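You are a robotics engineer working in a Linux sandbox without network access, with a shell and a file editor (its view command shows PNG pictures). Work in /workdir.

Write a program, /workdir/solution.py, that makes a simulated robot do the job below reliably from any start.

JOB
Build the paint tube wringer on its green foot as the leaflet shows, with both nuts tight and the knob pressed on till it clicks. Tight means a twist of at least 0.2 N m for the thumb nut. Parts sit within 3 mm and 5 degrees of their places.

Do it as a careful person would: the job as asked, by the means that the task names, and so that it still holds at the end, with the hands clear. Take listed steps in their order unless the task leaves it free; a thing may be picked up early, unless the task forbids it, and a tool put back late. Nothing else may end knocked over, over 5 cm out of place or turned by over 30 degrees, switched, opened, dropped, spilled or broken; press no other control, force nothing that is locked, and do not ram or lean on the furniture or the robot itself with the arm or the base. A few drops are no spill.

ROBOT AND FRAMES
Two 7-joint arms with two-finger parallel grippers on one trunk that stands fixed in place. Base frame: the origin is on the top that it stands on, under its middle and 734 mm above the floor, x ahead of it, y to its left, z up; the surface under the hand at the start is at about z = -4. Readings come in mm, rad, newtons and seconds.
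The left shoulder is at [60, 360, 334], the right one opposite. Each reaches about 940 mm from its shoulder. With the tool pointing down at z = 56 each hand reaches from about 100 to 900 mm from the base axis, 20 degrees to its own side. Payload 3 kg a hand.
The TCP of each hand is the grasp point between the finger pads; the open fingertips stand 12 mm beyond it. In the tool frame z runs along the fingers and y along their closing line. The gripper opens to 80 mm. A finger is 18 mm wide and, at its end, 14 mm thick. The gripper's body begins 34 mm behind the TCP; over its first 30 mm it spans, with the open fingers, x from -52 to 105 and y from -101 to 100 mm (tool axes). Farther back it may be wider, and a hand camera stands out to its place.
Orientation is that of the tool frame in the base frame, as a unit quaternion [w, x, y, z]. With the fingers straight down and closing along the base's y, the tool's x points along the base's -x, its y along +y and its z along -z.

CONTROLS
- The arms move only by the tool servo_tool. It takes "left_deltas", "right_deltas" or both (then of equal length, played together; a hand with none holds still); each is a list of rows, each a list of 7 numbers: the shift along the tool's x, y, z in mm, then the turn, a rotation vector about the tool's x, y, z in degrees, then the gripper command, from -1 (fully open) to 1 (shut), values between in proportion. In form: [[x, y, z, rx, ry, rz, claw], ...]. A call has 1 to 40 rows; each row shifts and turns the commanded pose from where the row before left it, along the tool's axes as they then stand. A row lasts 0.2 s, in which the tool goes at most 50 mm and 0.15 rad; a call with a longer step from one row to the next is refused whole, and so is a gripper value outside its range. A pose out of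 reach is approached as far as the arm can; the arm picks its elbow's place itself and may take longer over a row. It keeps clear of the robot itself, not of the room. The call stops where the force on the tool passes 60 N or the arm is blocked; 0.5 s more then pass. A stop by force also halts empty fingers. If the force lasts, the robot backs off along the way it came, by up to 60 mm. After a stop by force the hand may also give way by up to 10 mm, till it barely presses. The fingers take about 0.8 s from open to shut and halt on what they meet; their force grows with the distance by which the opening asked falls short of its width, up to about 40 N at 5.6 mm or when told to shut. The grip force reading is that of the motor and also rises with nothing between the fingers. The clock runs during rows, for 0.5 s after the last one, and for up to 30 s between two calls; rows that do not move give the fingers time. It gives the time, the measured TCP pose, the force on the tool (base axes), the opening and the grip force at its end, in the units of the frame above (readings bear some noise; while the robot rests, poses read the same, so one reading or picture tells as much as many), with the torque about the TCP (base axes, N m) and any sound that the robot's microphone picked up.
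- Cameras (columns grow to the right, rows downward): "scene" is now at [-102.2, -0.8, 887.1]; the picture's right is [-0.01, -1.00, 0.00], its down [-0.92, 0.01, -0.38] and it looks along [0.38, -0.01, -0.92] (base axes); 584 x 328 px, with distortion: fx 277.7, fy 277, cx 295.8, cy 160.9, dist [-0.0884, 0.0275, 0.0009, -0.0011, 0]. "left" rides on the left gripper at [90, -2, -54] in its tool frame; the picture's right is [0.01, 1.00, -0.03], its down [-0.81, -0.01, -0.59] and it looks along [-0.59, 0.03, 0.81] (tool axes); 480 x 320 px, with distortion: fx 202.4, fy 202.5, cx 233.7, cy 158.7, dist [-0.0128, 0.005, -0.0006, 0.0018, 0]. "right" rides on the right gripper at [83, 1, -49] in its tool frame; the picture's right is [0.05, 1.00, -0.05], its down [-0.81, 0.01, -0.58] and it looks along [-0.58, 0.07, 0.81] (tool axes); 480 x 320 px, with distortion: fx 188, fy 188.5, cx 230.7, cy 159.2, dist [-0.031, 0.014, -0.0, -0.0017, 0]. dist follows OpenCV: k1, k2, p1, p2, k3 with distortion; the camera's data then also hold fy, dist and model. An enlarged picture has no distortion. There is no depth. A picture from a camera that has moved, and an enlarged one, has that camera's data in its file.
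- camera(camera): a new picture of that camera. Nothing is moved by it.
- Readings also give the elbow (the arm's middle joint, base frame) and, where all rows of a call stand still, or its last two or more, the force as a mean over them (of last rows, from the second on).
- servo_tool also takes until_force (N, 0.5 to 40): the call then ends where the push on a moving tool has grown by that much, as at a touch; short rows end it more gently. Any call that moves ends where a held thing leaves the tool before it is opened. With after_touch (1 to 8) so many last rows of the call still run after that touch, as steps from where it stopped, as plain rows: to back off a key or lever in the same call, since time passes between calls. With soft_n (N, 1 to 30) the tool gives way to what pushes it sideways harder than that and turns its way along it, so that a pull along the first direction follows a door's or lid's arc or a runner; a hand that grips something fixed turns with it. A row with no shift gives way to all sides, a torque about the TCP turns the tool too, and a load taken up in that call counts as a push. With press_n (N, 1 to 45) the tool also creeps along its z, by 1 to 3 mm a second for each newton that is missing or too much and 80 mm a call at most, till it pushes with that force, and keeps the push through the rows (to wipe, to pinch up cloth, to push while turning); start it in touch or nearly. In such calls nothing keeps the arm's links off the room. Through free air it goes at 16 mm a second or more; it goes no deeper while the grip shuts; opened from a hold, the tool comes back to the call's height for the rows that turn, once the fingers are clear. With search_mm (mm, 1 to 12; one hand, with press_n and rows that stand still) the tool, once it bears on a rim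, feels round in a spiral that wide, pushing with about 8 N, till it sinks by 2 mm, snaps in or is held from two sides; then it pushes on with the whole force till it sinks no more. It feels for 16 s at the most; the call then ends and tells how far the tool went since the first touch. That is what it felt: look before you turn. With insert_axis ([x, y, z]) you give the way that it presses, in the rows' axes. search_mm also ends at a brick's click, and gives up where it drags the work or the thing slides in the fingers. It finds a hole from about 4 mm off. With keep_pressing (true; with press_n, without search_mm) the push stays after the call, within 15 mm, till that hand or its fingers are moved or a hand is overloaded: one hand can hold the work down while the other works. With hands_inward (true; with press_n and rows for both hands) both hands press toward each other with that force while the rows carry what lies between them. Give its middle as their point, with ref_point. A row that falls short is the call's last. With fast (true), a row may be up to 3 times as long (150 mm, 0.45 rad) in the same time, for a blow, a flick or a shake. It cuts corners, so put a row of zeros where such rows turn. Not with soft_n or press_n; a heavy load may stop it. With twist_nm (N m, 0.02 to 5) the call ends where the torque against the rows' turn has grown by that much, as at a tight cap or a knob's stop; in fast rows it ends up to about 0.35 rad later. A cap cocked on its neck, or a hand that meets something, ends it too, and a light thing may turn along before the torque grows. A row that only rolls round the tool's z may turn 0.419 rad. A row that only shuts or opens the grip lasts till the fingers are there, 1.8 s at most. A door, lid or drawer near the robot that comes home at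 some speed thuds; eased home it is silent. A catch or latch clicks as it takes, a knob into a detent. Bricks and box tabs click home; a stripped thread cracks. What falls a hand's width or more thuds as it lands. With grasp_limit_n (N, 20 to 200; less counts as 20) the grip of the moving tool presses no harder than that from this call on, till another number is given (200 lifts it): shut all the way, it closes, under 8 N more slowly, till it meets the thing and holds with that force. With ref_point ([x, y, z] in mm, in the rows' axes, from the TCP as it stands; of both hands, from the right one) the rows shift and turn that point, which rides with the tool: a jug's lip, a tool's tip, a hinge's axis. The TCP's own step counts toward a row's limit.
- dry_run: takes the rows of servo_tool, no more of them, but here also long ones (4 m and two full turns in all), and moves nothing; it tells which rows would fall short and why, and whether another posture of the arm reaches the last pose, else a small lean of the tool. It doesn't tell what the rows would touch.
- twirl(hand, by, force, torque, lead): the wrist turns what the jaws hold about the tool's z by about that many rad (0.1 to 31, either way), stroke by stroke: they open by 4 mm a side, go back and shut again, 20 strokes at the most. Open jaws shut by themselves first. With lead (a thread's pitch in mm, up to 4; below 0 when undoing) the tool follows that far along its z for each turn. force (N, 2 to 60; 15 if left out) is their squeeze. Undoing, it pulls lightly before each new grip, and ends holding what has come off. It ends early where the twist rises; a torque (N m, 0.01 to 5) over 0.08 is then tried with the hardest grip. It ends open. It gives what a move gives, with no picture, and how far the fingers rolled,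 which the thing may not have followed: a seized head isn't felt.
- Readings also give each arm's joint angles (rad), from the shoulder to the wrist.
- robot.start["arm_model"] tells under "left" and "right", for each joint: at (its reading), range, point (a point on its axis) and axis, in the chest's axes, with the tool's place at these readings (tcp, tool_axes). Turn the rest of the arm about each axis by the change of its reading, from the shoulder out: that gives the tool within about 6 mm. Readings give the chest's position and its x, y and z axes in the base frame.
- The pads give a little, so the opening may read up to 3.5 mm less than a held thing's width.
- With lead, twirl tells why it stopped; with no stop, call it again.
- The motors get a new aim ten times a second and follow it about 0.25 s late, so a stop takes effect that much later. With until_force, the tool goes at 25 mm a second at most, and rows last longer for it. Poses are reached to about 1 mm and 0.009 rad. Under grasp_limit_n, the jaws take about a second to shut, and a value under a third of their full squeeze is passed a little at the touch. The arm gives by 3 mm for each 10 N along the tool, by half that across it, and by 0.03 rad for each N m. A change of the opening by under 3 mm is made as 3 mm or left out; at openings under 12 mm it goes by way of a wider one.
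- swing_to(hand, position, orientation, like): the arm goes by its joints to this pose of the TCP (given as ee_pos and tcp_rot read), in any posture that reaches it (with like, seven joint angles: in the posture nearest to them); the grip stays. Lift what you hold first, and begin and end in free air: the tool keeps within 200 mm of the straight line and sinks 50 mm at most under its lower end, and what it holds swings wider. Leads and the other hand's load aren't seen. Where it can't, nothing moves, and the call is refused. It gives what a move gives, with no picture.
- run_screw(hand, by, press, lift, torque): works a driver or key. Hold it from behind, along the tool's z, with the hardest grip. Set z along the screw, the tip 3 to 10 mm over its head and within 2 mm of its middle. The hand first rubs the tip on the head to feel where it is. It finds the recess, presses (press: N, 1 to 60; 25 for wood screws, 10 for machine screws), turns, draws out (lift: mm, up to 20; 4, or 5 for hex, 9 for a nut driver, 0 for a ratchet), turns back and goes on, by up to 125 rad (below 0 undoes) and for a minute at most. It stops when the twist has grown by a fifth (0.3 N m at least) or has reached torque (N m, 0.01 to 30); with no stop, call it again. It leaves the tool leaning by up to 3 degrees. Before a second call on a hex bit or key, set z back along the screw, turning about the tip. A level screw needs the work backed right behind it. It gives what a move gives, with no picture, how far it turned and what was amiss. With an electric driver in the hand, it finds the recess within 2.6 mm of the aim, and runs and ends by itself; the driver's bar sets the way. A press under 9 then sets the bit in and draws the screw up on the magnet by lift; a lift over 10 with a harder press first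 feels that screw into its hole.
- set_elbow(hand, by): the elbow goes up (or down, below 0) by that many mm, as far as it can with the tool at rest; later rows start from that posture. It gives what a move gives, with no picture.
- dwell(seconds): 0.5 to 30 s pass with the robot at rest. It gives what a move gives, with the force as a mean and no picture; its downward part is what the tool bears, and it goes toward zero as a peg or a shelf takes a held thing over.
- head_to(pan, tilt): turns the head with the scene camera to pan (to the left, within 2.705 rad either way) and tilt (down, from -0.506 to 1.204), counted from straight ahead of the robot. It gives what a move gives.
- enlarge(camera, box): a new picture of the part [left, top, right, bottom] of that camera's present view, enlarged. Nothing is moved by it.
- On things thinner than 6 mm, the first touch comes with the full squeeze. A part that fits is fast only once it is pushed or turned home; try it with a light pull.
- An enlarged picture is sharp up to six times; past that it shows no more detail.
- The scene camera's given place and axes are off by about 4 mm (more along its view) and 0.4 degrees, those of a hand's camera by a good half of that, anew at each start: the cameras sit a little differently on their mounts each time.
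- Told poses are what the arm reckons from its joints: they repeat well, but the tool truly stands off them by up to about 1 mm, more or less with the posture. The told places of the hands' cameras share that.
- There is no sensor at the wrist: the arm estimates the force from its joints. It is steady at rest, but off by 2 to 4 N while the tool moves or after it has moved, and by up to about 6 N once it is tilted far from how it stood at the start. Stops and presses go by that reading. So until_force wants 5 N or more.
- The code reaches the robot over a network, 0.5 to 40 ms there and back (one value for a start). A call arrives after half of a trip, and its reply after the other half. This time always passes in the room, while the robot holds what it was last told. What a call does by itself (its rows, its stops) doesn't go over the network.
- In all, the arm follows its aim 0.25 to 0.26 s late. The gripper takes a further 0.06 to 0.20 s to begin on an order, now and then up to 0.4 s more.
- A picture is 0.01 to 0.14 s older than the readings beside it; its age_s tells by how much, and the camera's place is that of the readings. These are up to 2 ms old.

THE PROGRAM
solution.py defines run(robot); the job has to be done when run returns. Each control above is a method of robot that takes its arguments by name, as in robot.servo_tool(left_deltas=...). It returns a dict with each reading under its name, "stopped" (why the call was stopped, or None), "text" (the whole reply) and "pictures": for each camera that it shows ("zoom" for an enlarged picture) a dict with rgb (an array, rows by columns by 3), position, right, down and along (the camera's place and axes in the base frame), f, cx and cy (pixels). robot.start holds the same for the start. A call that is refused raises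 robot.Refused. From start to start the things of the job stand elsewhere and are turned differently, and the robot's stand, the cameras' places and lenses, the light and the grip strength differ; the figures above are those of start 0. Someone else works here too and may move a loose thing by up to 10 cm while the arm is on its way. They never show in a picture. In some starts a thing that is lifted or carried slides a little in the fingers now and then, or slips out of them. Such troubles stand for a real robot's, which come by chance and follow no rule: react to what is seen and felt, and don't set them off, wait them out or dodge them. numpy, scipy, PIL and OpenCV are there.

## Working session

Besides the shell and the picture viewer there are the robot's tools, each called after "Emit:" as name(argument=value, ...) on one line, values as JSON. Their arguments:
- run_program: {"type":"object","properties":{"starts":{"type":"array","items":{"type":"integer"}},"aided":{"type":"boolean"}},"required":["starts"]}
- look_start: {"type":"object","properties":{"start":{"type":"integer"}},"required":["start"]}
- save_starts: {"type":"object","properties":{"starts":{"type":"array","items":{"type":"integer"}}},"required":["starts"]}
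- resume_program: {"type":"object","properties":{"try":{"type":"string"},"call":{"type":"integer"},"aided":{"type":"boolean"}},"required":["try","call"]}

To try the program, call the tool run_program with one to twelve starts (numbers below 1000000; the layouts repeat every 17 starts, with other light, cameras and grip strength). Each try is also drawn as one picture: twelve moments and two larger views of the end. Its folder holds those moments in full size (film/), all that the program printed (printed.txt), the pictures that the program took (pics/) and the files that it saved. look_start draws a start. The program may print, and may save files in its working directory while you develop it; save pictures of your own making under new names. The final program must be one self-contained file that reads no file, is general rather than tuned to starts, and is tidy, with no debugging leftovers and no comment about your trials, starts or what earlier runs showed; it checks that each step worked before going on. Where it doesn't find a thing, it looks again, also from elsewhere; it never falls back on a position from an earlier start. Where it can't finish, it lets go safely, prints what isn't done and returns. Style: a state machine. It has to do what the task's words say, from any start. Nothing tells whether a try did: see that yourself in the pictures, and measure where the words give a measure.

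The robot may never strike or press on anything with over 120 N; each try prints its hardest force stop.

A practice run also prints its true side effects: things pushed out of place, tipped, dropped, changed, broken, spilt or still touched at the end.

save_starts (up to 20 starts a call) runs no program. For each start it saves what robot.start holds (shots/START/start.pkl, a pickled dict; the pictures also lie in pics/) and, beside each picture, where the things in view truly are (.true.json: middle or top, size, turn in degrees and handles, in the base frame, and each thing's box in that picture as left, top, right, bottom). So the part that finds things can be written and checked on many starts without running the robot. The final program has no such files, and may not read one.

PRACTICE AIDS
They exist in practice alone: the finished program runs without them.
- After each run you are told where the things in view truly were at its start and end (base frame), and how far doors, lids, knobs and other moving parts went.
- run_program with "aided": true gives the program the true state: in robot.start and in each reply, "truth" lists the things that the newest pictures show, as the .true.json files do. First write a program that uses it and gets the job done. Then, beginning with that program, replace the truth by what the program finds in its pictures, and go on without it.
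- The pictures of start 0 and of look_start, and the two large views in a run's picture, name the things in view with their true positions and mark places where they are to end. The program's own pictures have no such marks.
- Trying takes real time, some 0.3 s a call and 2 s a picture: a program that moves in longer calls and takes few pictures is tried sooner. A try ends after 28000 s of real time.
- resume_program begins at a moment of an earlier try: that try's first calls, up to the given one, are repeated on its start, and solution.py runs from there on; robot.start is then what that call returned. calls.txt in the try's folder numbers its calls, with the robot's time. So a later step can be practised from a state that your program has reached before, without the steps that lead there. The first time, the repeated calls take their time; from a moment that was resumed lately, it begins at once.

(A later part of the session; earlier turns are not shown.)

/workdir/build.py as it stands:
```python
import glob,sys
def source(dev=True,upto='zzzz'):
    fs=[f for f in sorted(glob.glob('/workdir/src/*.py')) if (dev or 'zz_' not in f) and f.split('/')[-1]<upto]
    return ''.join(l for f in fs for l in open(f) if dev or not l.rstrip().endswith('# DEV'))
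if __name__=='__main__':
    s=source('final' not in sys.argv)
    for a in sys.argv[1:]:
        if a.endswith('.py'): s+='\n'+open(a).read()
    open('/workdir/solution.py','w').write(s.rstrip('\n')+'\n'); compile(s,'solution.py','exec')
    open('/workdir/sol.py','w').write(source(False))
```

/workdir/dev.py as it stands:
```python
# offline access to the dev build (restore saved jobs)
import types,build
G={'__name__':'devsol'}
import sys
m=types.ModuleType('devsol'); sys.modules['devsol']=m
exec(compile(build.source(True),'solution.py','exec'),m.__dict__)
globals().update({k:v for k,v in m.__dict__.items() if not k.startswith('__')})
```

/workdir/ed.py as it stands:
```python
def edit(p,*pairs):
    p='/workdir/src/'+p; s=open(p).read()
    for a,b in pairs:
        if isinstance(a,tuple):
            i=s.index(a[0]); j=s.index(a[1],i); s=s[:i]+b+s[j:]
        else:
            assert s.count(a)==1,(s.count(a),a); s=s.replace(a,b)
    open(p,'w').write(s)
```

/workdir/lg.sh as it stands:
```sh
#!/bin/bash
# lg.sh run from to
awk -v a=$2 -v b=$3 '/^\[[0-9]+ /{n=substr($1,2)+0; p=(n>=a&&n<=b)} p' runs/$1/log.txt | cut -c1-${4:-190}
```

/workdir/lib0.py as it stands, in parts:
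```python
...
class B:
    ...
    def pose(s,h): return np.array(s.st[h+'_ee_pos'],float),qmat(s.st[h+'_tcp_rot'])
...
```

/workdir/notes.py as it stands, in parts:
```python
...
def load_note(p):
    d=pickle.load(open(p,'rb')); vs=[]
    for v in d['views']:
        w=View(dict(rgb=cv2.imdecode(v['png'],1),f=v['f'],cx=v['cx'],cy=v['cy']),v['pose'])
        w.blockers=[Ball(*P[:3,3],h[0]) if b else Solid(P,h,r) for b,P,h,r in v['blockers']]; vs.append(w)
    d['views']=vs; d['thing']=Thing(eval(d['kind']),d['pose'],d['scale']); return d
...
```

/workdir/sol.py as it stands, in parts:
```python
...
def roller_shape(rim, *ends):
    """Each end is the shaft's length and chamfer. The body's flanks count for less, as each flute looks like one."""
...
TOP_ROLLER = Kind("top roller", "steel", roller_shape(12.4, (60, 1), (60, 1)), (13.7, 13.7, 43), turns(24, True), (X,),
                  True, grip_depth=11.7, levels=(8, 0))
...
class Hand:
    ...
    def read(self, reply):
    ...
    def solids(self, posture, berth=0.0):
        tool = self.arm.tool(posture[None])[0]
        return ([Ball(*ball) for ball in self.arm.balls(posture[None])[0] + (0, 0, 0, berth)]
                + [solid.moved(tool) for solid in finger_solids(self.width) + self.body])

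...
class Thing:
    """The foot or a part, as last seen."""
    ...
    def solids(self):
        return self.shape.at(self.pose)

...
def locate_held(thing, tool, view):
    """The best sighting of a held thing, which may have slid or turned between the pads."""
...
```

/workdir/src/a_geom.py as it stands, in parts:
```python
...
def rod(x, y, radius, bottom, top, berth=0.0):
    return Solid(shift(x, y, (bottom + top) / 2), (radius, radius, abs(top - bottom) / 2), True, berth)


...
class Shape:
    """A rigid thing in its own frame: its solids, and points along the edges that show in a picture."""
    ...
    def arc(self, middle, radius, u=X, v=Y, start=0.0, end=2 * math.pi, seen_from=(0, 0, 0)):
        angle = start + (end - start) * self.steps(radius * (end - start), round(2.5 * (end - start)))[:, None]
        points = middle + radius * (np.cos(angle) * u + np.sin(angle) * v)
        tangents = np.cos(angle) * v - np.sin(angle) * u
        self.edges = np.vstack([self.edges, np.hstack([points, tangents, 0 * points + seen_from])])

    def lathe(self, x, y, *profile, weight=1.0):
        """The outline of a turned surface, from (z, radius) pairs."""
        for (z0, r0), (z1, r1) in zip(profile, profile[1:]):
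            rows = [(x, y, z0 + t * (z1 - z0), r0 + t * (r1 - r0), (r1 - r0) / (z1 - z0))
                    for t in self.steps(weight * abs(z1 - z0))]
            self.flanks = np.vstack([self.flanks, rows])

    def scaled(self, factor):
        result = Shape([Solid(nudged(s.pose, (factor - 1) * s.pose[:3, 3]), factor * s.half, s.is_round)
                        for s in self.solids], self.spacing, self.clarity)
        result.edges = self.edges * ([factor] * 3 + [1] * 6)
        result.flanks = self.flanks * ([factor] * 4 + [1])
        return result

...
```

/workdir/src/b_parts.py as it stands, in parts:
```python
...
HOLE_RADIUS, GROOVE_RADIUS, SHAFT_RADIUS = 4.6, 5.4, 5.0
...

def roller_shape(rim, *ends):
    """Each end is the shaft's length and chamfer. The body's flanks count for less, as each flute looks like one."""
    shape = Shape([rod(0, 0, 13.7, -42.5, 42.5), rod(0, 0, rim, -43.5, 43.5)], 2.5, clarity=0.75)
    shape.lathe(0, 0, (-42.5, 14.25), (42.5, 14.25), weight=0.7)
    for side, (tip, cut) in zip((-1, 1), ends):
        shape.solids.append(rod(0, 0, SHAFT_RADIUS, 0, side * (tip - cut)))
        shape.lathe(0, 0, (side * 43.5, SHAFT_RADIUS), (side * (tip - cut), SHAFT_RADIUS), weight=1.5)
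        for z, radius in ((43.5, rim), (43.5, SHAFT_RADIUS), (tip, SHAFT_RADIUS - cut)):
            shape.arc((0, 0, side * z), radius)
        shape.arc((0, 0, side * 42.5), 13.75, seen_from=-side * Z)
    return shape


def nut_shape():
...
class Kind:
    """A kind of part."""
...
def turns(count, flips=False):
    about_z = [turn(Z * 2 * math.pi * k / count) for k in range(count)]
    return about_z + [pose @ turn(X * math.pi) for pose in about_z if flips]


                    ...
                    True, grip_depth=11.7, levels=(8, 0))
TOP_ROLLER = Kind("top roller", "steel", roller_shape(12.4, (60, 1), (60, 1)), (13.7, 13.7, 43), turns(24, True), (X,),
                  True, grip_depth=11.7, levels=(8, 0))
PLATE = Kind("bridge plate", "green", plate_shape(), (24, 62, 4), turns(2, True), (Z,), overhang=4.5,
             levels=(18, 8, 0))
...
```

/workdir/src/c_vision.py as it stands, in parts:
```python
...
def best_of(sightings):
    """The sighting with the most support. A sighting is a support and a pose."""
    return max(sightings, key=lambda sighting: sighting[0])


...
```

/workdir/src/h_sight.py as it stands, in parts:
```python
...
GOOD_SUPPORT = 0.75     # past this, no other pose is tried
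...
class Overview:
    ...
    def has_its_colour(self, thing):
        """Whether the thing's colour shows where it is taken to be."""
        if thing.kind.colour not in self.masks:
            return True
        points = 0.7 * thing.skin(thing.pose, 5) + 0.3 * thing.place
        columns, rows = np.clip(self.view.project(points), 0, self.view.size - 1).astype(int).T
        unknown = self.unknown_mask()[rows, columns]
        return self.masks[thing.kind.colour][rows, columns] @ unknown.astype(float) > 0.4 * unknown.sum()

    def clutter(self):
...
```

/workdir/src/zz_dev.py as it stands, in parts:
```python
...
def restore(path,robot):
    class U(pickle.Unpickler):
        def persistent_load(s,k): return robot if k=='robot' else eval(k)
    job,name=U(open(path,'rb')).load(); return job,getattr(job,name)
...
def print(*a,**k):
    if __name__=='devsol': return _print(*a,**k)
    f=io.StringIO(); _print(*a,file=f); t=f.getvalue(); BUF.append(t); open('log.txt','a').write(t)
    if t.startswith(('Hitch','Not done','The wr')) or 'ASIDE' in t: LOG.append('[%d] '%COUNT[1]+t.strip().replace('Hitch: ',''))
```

View /tmp/s.png

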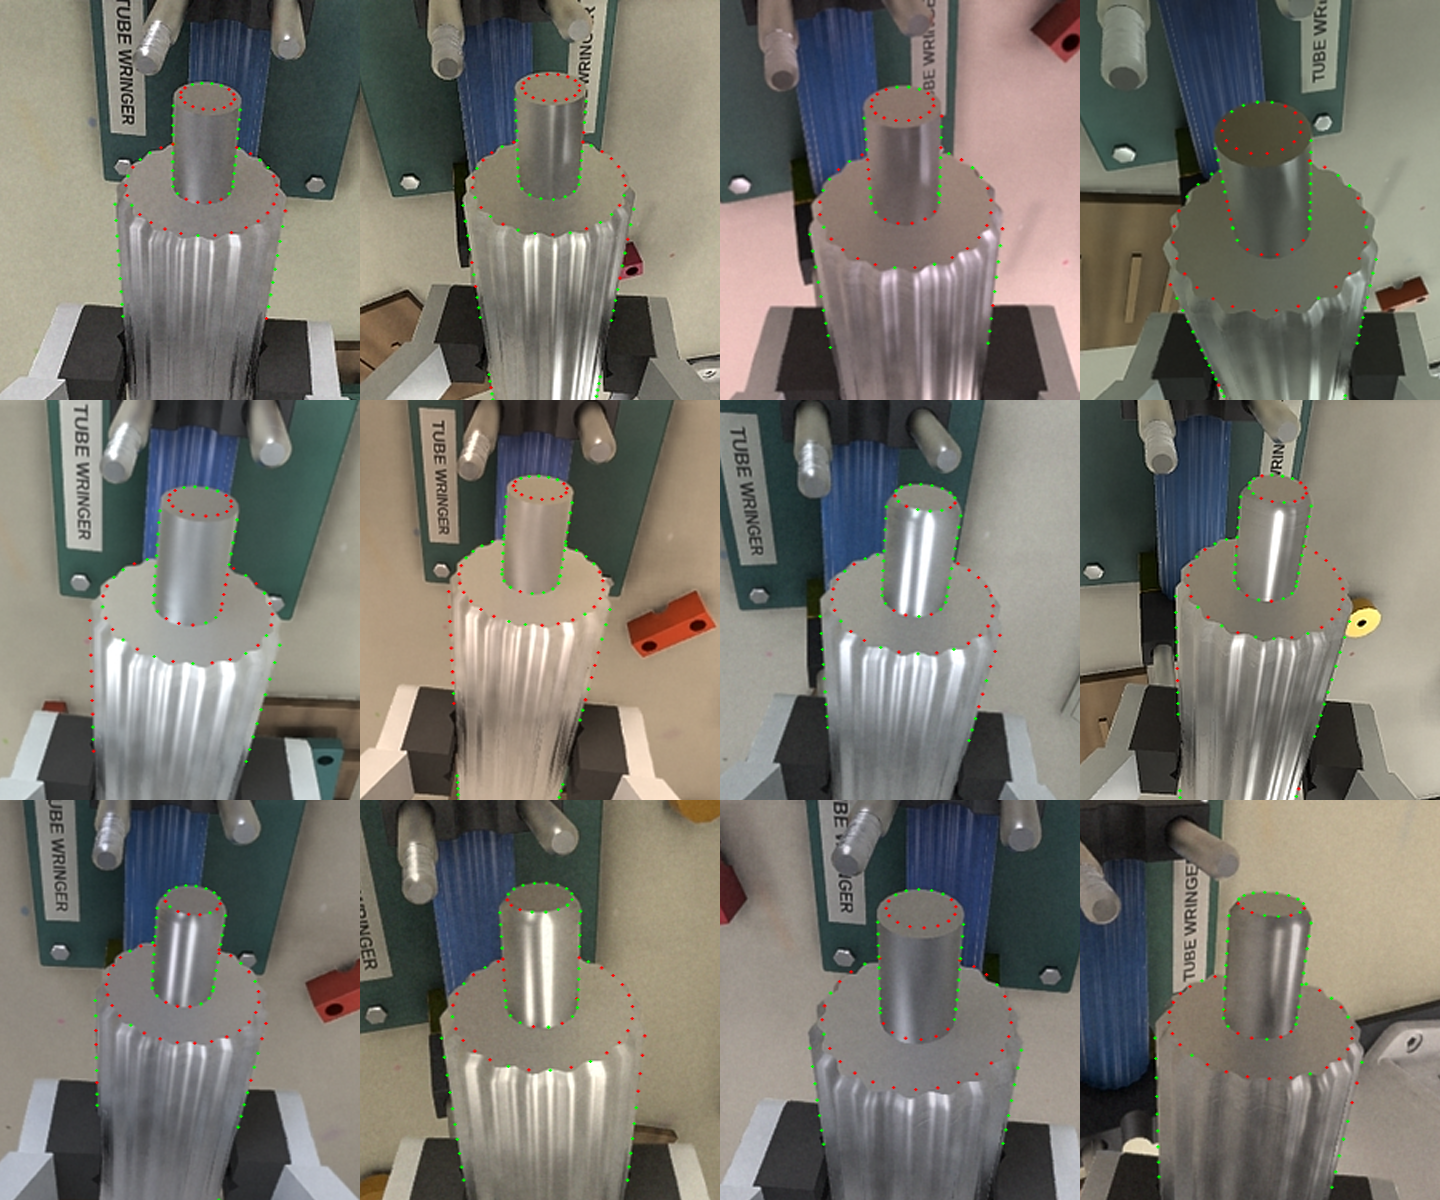

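```bash
cd /workdir; cat > /tmp/a.py <<'E'
from notes import *
import re
flat=roller_shape(12.4,(60,0),(60,0)); ch=roller_shape(12.4,(60,1.4),(60,1.4)); cur=TOP_ROLLER.shape
both=roller_shape(12.4,(60,0),(60,0))
for s in (-1,1): both.arc((0,0,s*60),3.6)
def fitwith(shape,d,v):
    t=Thing(TOP_ROLLER,d['old'],d['scale']); t.shape=shape.scaled(d['scale'])
    tool=v.pose@np.linalg.inv(M)
    return locate_held(t,tool,v)
R=[]
for r in sorted(glob.glob('runs/03[26]_start*')):
    ns=re.findall(r'^   (\d+) held top roller',open(r+'/log.txt').read(),re.M)[:2]
    job,_=restore(sorted(glob.glob(r+'/job*.pkl'))[1],None); M=job.room.hands[0].mount
    for n in ns:
        d=load_note('%s/n%s.pkl'%(r,n)); v=d['views'][0]
        a,b,c,e=[fitwith(s,d,v) for s in (flat,ch,cur,both)]
        ref=best_of([a,b])[1]; ax=ref[:3,2]*np.sign(ref[:3,2]@(v.eye-ref[:3,3]))
        dd=[(x[1]-ref)[:3,3]@ax for x in (c,e)]+[(d['old']-ref)[:3,3]@ax]; R.append(dd+[max(a[0],b[0]),c[0],e[0]])
        print(r[5:],n,'flat %.2f ch %.2f cur %.2f both %.2f'%(a[0],b[0],c[0],e[0]),np.round(dd,1))
R=np.array(R); print(np.sqrt((R**2).mean(0)))
E
python3 - < /tmp/a.py
```

```text
032_start13 090 flat 0.44 ch 0.53 cur 0.63 both 0.44 [-0.6  0.  -0.7]
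032_start13 091 flat 0.60 ch 0.59 cur 0.75 both 0.53 [-0.   0.6 -0.1]
032_start14 077 flat 0.62 ch 0.73 cur 0.77 both 0.63 [-0.3  0.  -0.2]
032_start14 078 flat 0.49 ch 0.61 cur 0.58 both 0.52 [-0.2  0.   0.3]
032_start18 077 flat 0.86 ch 0.64 cur 0.64 both 0.74 [ 0.6 -0.  -0.3]
032_start18 078 flat 0.75 ch 0.60 cur 0.61 both 0.65 [0.3 0.  0.5]
032_start19 093 flat 0.86 ch 0.69 cur 0.74 both 0.74 [ 0.3  0.  -0.2]
032_start19 094 flat 0.80 ch 0.68 cur 0.68 both 0.69 [0.1 0.  0.6]
032_start2 089 flat 0.84 ch 0.69 cur 0.75 both 0.73 [0.4 0.  0.4]
032_start2 090 flat 0.83 ch 0.71 cur 0.76 both 0.73 [ 0.5 -0.   0.1]
032_start20 081 flat 0.84 ch 0.69 cur 0.70 both 0.73 [0.2 0.  0.2]
032_start20 082 flat 0.79 ch 0.64 cur 0.66 both 0.69 [0.2 0.  0.7]
032_start24 077 flat 0.69 ch 0.74 cur 0.78 both 0.65 [-0.2 -0.  -0.3]
032_start24 078 flat 0.71 ch 0.73 cur 0.75 both 0.64 [-0.2 -0.  -0.1]
032_start28 081 flat 0.61 ch 0.76 cur 0.84 both 0.65 [-0.2 -0.   0.2]
032_start28 082 flat 0.62 ch 0.66 cur 0.71 both 0.58 [ 0.2 -0.2  0.2]
032_start3 113 flat 0.39 ch 0.33 cur 0.33 both 0.32 [ 0.4  0.  -2.6]
032_start3 114 flat 0.69 ch 0.58 cur 0.59 both 0.59 [1.1 0.  0.9]
032_start30 070 flat 0.68 ch 0.68 cur 0.78 both 0.61 [0.  0.5 0.1]
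032_start30 071 flat 0.63 ch 0.64 cur 0.76 both 0.58 [-0.5 -1.  -0.6]
032_start31 072 flat 0.65 ch 0.79 cur 0.85 both 0.68 [-0.2  0.  -0.1]
032_start31 073 flat 0.57 ch 0.66 cur 0.68 both 0.55 [-0.3 -0.  -0.1]
032_start8 073 flat 0.60 ch 0.74 cur 0.75 both 0.65 [-0.3 -0.  -0.1]
032_start8 074 flat 0.60 ch 0.72 cur 0.70 both 0.64 [-0.3  0.  -0.6]
036_start34 070 flat 0.76 ch 0.62 cur 0.55 both 0.67 [ 0.2  0.  -0.6]
036_start34 071 flat 0.82 ch 0.59 cur 0.64 both 0.73 [0.4 0.  0.3]
036_start35 076 flat 0.82 ch 0.64 cur 0.67 both 0.72 [ 0.4 -0.  -0.1]
036_start35 077 flat 0.84 ch 0.71 cur 0.71 both 0.74 [ 0.3 -0.   0.2]
036_start36 087 flat 0.82 ch 0.59 cur 0.54 both 0.70 [ 0.1 -0.  -0.4]
036_start36 088 flat 0.73 ch 0.58 cur 0.59 both 0.63 [0.6 0.  0.3]
036_start37 077 flat 0.67 ch 0.49 cur 0.50 both 0.59 [1.  0.  0.9]
036_start37 078 flat 0.80 ch 0.59 cur 0.67 both 0.70 [0.9 0.  1.3]
036_start38 094 flat 0.83 ch 0.69 cur 0.69 both 0.72 [0.5 0.  0.2]
036_start38 095 flat 0.74 ch 0.51 cur 0.56 both 0.63 [ 0.5 -0.   0.5]
036_start39 071 flat 0.87 ch 0.68 cur 0.74 both 0.76 [0.4 0.  0.2]
036_start39 072 flat 0.88 ch 0.75 cur 0.77 both 0.76 [0.5 0.  0.1]
036_start40 084 flat 0.61 ch 0.70 cur 0.75 both 0.62 [-0.3 -0.  -0.1]
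036_start40 085 flat 0.62 ch 0.69 cur 0.75 both 0.62 [-0.3 -0.1 -0.2]
036_start41 073 flat 0.63 ch 0.75 cur 0.81 both 0.65 [-0.2 -0.  -0.5]
036_start41 074 flat 0.62 ch 0.65 cur 0.74 both 0.59 [ 0.1 -0.   0.4]
036_start42 074 flat 0.67 ch 0.79 cur 0.81 both 0.70 [-0.3  0.  -0.3]
036_start42 075 flat 0.58 ch 0.75 cur 0.73 both 0.68 [-0.3 -0.  -0.2]
036_start45 077 flat 0.58 ch 0.66 cur 0.79 both 0.60 [-0.2  0.   0.1]
036_start45 078 flat 0.56 ch 0.63 cur 0.74 both 0.53 [-0.3 -0.  -0.5]
036_start47 074 flat 0.83 ch 0.59 cur 0.60 both 0.72 [0.7 0.  0.4]
036_start47 075 flat 0.77 ch 0.59 cur 0.59 both 0.67 [ 0.6 -0.   0.6]
036_start48 088 flat 0.67 ch 0.73 cur 0.80 both 0.65 [-0.2 -0.  -0.1]
036_start48 089 flat 0.59 ch 0.63 cur 0.72 both 0.56 [-0.3 -0.  -0.2]
[0.42 0.18 0.57 0.74 0.7  0.65]
```

```bash
cd /workdir; cat > /tmp/e.py <<'E'
from ed import edit
edit('b_parts.py',(('def roller_shape','        shape.arc((0, 0, side * 42.5)'),'''def roller_shape(rim, *ends):
    """Each end is the shaft's length and the chamfers that it may have.

    The body's flanks count for less, as each flute looks like one.
    """
    shape = Shape([rod(0, 0, 13.7, -42.5, 42.5), rod(0, 0, rim, -43.5, 43.5)], 2.5, clarity=0.75)
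    shape.lathe(0, 0, (-42.5, 14.25), (42.5, 14.25), weight=0.7)
    for side, (tip, *cuts) in zip((-1, 1), ends):
        shape.solids.append(rod(0, 0, SHAFT_RADIUS, 0, side * (tip - min(cuts))))
        shape.lathe(0, 0, (side * 43.5, SHAFT_RADIUS), (side * (tip - max(cuts)), SHAFT_RADIUS), weight=1.5)
        for z, radius in [(43.5, rim), (43.5, SHAFT_RADIUS)] + [(tip, SHAFT_RADIUS - cut) for cut in cuts]:
            shape.arc((0, 0, side * z), radius)
'''),
(('TOP_ROLLER = Kind','PLATE = Kind'),'''TOP_ROLLER = Kind("top roller", "steel", roller_shape(12.4, (60, 0, 1.1), (60, 0, 1.1)), (13.7, 13.7, 43),
                  turns(24, True), (X,), True, grip_depth=11.7, levels=(8, 0))
'''))
E
python3 - < /tmp/e.py; python3 build.py; python3 - < /tmp/a.py | tail -26; cat sighttest.py; grep -h "scan_steel" runs/036_start*/log.txt | awk '{print $(NF-2),$(NF-1),$NF}' | tr '\n' ' '
```

```text
032_start8 074 flat 0.60 ch 0.72 cur 0.62 both 0.64 [-0.2  0.  -0.6]
036_start34 070 flat 0.76 ch 0.62 cur 0.68 both 0.67 [ 0.   0.  -0.6]
036_start34 071 flat 0.82 ch 0.59 cur 0.72 both 0.73 [0.  0.  0.3]
036_start35 076 flat 0.82 ch 0.64 cur 0.73 both 0.72 [ 0.  -0.  -0.1]
036_start35 077 flat 0.84 ch 0.71 cur 0.73 both 0.74 [ 0.  -0.   0.2]
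036_start36 087 flat 0.82 ch 0.59 cur 0.71 both 0.70 [-0.  -0.  -0.4]
036_start36 088 flat 0.73 ch 0.58 cur 0.63 both 0.63 [0.  0.  0.3]
036_start37 077 flat 0.67 ch 0.49 cur 0.59 both 0.59 [-0.   0.   0.9]
036_start37 078 flat 0.80 ch 0.59 cur 0.70 both 0.70 [-0.   0.   1.3]
036_start38 094 flat 0.83 ch 0.69 cur 0.74 both 0.72 [0.  0.  0.2]
036_start38 095 flat 0.74 ch 0.51 cur 0.64 both 0.63 [ 0.  -0.   0.5]
036_start39 071 flat 0.87 ch 0.68 cur 0.75 both 0.76 [0.  0.  0.2]
036_start39 072 flat 0.88 ch 0.75 cur 0.77 both 0.76 [0.  0.  0.1]
036_start40 084 flat 0.61 ch 0.70 cur 0.66 both 0.62 [-0.2 -0.  -0.1]
036_start40 085 flat 0.62 ch 0.69 cur 0.65 both 0.62 [-0.2 -0.1 -0.2]
036_start41 073 flat 0.63 ch 0.75 cur 0.71 both 0.65 [-0.2 -0.  -0.5]
036_start41 074 flat 0.62 ch 0.65 cur 0.66 both 0.59 [ 0.1 -0.   0.4]
036_start42 074 flat 0.67 ch 0.79 cur 0.70 both 0.70 [-0.2  0.  -0.3]
036_start42 075 flat 0.58 ch 0.75 cur 0.65 both 0.68 [-0.2 -0.  -0.2]
036_start45 077 flat 0.58 ch 0.66 cur 0.70 both 0.60 [-0.1  0.   0.1]
036_start45 078 flat 0.56 ch 0.63 cur 0.65 both 0.53 [-0.2 -0.  -0.5]
036_start47 074 flat 0.83 ch 0.59 cur 0.73 both 0.72 [0.  0.  0.4]
036_start47 075 flat 0.77 ch 0.59 cur 0.67 both 0.67 [ 0.  -0.   0.6]
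036_start48 088 flat 0.67 ch 0.73 cur 0.68 both 0.65 [-0.1 -0.  -0.1]
036_start48 089 flat 0.59 ch 0.63 cur 0.63 both 0.56 [-0.2 -0.  -0.2]
[0.15 0.18 0.57 0.74 0.67 0.65]
from world import *; from dimfit import campose
import time,sys,os,shutil
D=load(); shutil.rmtree('/tmp/o',ignore_errors=True); os.makedirs('/tmp/o'); OUT[0]='/tmp/o'; OUT[1]=False
for k in [int(a) for a in sys.argv[1:]] or D:
    d=D[k]; W=world(k,D); R=Room(W.hands); R.foot=W.foot; R.scale=W.scale; R.table=W.table
    V=lambda l:View(l['pic'],campose(l['pic'])); T=time.time()
    R.leaflet=find_leaflet(R,lambda *a:V([l for l in d['log'] if l['tag']=='leaflet'][0])); print(k,'leaflet err',(R.leaflet[0].pose-W.leaflet[0].pose)[:3,3].round() if R.leaflet else None,'%.1fs'%(time.time()-T))
    O=[Overview(R,V(l)) for l in d['log'] if l['tag']=='tile'][1]; T=time.time()
    L={kd:O.leads(kd) for kd in (SADDLE,SPACER,TOP_BLOCK,DRIVE_ROLLER,PLATE)}; L[NUT]=L[SADDLE]; L[KNOB]=L[SPACER]
    O.leave_out([s for t in W.things if t.kind not in(TOP_ROLLER,DRIVE_ROLLER) for s in t.solids()]); L[TOP_ROLLER]=O.leads(TOP_ROLLER)
    o=['%.1fs'%(time.time()-T),[len(v) for v in L.values()]]; T=time.time()
    zs=[l for l in d['log'] if isinstance(l['tag'],dict) and l['tag']['name'] in KN]
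    for t in W.things:
        vs=[V(l) for l in zs if KN[l['tag']['name']] is t.kind]
        if not vs: continue
        v=min(vs,key=lambda v:np.linalg.norm(v.project(t.place)-v.size/2))
        p=min(L[t.kind],key=lambda p:np.linalg.norm(p-t.place),default=Z*999)
        if np.linalg.norm(p-t.place)>45: o.append('%s:NOLEAD%s'%(t.kind.name,t.place[:2])); continue
        v=v.behind(R.blockers(v.eye),p,2*t.radius); res=[]
        for kd in [t.kind]+[x for x in (SADDLE,NUT,SPACER,KNOB) if x.colour==t.kind.colour and x is not t.kind]:
            g=Thing(kd,np.eye(4),R.scale); sc,g.pose=recognise(g,v,p,6+.4*max(t.radius,28),[R.table+kd.levels[0]]); res.append((sc,g))
        ok=res[0][1].is_near(t.pose,25,180 if 'roller' in t.kind.name else 20)
        o.append('%s:%s%s'%(t.kind.name.split()[-1][:3],'/'.join('%.0f'%(100*r[0]) for r in res),'' if ok else '!'))
        if not ok: note('L%d'%k,res[0][1],[v])
    print('   ',*o,'%.0fs'%(time.time()-T),flush=True)
[0.9 1. ] [0.81 1. ] [0.78 1. ] [0.69 1. ] [0.25 1. ] [0.32 1. ] [0.88 1. ] [0.43 1. ] [0.48 1. ] [0.64 1. ] [0.44 1. ] [0.37 1. ] [0.94 1. ] [0.84 1. ] [0.44 1. ] [0.89 1. ] [0.83 1. ] [0.33 1. ] [0.65 1. ] [0.53 1. ] [0.35 1. ] [0.65 1. ] [0.61 1. ] [0.58 1. ] [0.85 1. ] [0.81 1. ] [0.45 1. ] [0.84 1. ] [0.66 1. ] [0.79 1. ] [0.97 1. ] [0.86 1. ] [0.35 1. ] [0.42 1. ] [0.74 1. ] [0.35 1. ] [0.21 1. ] 
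```

```bash
cd /workdir; grep "scan_" runs/036_start*/log.txt | python3 -c "
import sys,re
for l in sys.stdin:
    v=[float(x) for x in l[l.rindex('[')+1:l.rindex(']')].split()]
    if (max(v[:-1])>.5 and v[-1]==0) or (.45<max(v[:-1])<.68 and v[-1]==1 and 'steel' not in l): print(l.strip()[5:])
"; ./lg.sh 036_start38 85 200 150 | grep -v "^\[.*\(recover\|choose\|inspect\|grasp\|carry\)$"
```

```text
036_start34/log.txt:   022 scan_black knob [303.8 518.8  22.3] [172.5  22.1   1.2] sup 1.04/46 [0.15 0.57 1.  ]
036_start36/log.txt:   011 scan_black knob [269.3  81.2  19.3] [-147.9  -13.4  -84.8] sup 0.69/121 [0.18 0.58 0.  ]
036_start37/log.txt:   018 scan_black knob [240.2 222.1  19.2] [-163.4   10.   -28.5] sup 0.71/125 [0.18 0.57 0.  ]
036_start38/log.txt:   013 scan_black spacer block [353.8   7.1  16.6] [  2.1  -2.9 168.6] sup 0.66/191 [0.61 0.54 0.  ]
036_start41/log.txt:   017 scan_black knob [197.7 325.2  21. ] [-157.4  -10.6  -29.1] sup 0.70/143 [0.22 0.53 0.  ]
036_start42/log.txt:   023 scan_black knob [342.5 530.2  24.3] [-101.2  -41.5 -101. ] sup 0.50/134 [0.2 0.5 1. ]
036_start42/log.txt:   036 scan_black spacer block [148.3  22.3  13.8] [ 0.5 -0.9 -4.3] sup 0.80/139 [0.66 0.29 0.  ]
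036_start47/log.txt:   092 scan_red top block [358.  252.5   1.5] [-0.3  0.3  4.9] sup 0.91/69 [0.66 0.  ]
036_start48/log.txt:   020 scan_brass brass saddle [130.3 168.    7. ] [  0.2  -0.  149.9] sup 0.82/188 [0.77 0.29 0.  ]
036_start48/log.txt:   023 scan_brass brass saddle [130.3 168.    7.1] [  0.2  -0.1 150. ] sup 0.82/188 [0.77 0.3  0.  ]
   033 held brass saddle d [ 0.2  0.4 -0.4] [-0.3 -0.3  0.2] sup 0.86/137 0.05
   STOP swing_to stopped (left hand): the held thing left the tool; the commanded pose is now the measured one
    heard: thud
Hitch: the brass saddle slipped out of the fingers.
[92 128s] survey
   034 scan_brass brass saddle [315.3 -14.9  -3.5] [62.4 79.4 78.5] sup 0.77/178 [0.69 0.18 1.  ]
[99 156s] approach ASIDE brass saddle [315. -15.  -3.] left cost 10.6 lean 15
   035 part brass saddle d [-1.7 -0.5  3.2] [ 0.2 -0.6  0. ] sup 0.93/118 0.919
   036 near brass saddle d [-0.  -0.   0.1] [-0.1  0.  -0. ] sup 0.93/115 
   037 held brass saddle d [0.1 0.1 0.3] [-0.3 -0.2  0.3] sup 0.76/98 -0.146
[113 180s] set_down
   038 held brass saddle d [-0.   0.2 -0.6] [-0.1  0.4 -0.4] sup 0.93/94 -0.146
   STOP servo_tool stopped in row 7 (left hand): the force on the tool changed by as much as was asked; the commanded pose now lies on the row's line,
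   039 part brass saddle d [-0.3  1.6 -1.2] [ 0.6 -0.6 -0.2] sup 0.91/119 0.901
[119 187s] approach right brass saddle [ 166. -115.   -1.] left cost 8.0 lean 1
   040 part top block d [-0.1 -0.2 -0.1] [-0.3  0.5 -0.5] sup 0.92/157 0.923
   041 part brass saddle d [-8.4 13.9 -5.1] [ 0.  -0.2 -0.3] sup 0.07/165 0.066
   042 scan_brass brass saddle [129.5 -67.6  -0.1] [  1.8 126.  127.4] sup 0.77/184 [0.7 0.2 1. ]
Hitch: the brass saddle is not where it was.
[127 201s] approach right brass saddle [258. 128.   5.] right cost 5.5 lean 1
   043 part brass saddle d [-0.5 -0.2  3.4] [ 0.3 -0.6 -0.3] sup 0.95/153 0.908
   044 near brass saddle d [ 0.2  0.1 -0.1] [-0.2 -0.1 -0.2] sup 0.89/149 
   045 held brass saddle d [-0.3  0.3 -0. ] [ 0.1 -0.   0. ] sup 0.84/122 -0.141
[146 225s] align
   046 held brass saddle d [-0.1 -0.   0.1] [0.2 0.4 0.1] sup 0.80/123 -0.141
   047 foot foot d [ 1.2 -0.6  0.9] [-0.  -0.3 -0.1] sup 0.75/545 0.82/267 
[151 229s] lower
   advanced -1.7 [ 1.2 -0.8  0.9]
   advanced -0.4 [ 0.4  0.3 -0.9]
   048 held brass saddle d [ 0.1 -0.3  0.2] [-0.3 -0.2 -0. ] sup 0.75/88 -0.141
   lowered [-0.5 -0.6 -0.2] [ 0.1  0.1 -0.1] [ 0.4  0.3 -0.9]
[156 242s] check
   049 foot foot d [ 1.3 -0.3  0.7] [ 0.  -0.3 -0. ] sup 0.75/571 0.81/294 
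   050 check brass saddle d [-0.1  0.1  1. ] [ 0.2 -0.3 -1.6] sup 0.90/105 
[160 244s] accept
[160 249s] approach ASIDE brass saddle [130. -68.  -0.] right cost 12.9 lean 15
   051 part brass saddle d [-0.   0.5 -0.3] [-0.3 -0.2 -0.3] sup 0.81/117 0.8
   052 near brass saddle d [ 0.6 -0.2  0.6] [-0.3 -0.1  0.4] sup 0.96/113 
   053 held brass saddle d [0.1 0.2 0.1] [ 0.  -0.   0.1] sup 0.86/94 -0.046
[174 270s] set_down
   054 held brass saddle d [ 0.  -0.1 -0.4] [ 0.   0.1 -0. ] sup 0.86/95 -0.046
   055 part brass saddle d [-0.5 -0.   0.1] [-0.4 -0.5  0.1] sup 0.86/118 0.85
[180 314s] approach left brass saddle [157. 125.   0.] left cost 13.4 lean 15
   056 part brass saddle d [-0.5 -0.4 -0.5] [ 0.6  0.9 -0.2] sup 0.92/166 0.914
Hitch: the brass saddle needs another grasp.
[190 343s] approach left brass saddle [157. 125.  -0.] left cost 13.6 lean 15
   057 part brass saddle d [ 0.  -0.   0.1] [-0. -0.  0.] sup 0.94/166 0.934
   058 near brass saddle d [0.  0.  0.4] [-0.1 -0.3 -0.1] sup 0.92/166 
   059 held brass saddle d [ 0.6 -1.1 -0.3] [-0.4  0.  -0. ] sup 0.91/144 -0.15
```

```bash
cd /workdir; cat > /tmp/e.py <<'E'
from ed import edit
edit('h_sight.py',('''"""Whether the thing's colour shows where it is taken to be."""''','''"""Whether the thing's colour shows where it is taken to be. If its edges fit well, a little will do."""'''),
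('''        return self.masks[thing.kind.colour][rows, columns] @ unknown.astype(float) > 0.4 * unknown.sum()
''','''        share = self.masks[thing.kind.colour][rows, columns] @ unknown.astype(float) / max(unknown.sum(), 1)
        return share > (0.15 if thing.support > GOOD_SUPPORT else 0.4)
'''))
E
python3 - < /tmp/e.py; python3 build.py
```

```text
(no output)
```

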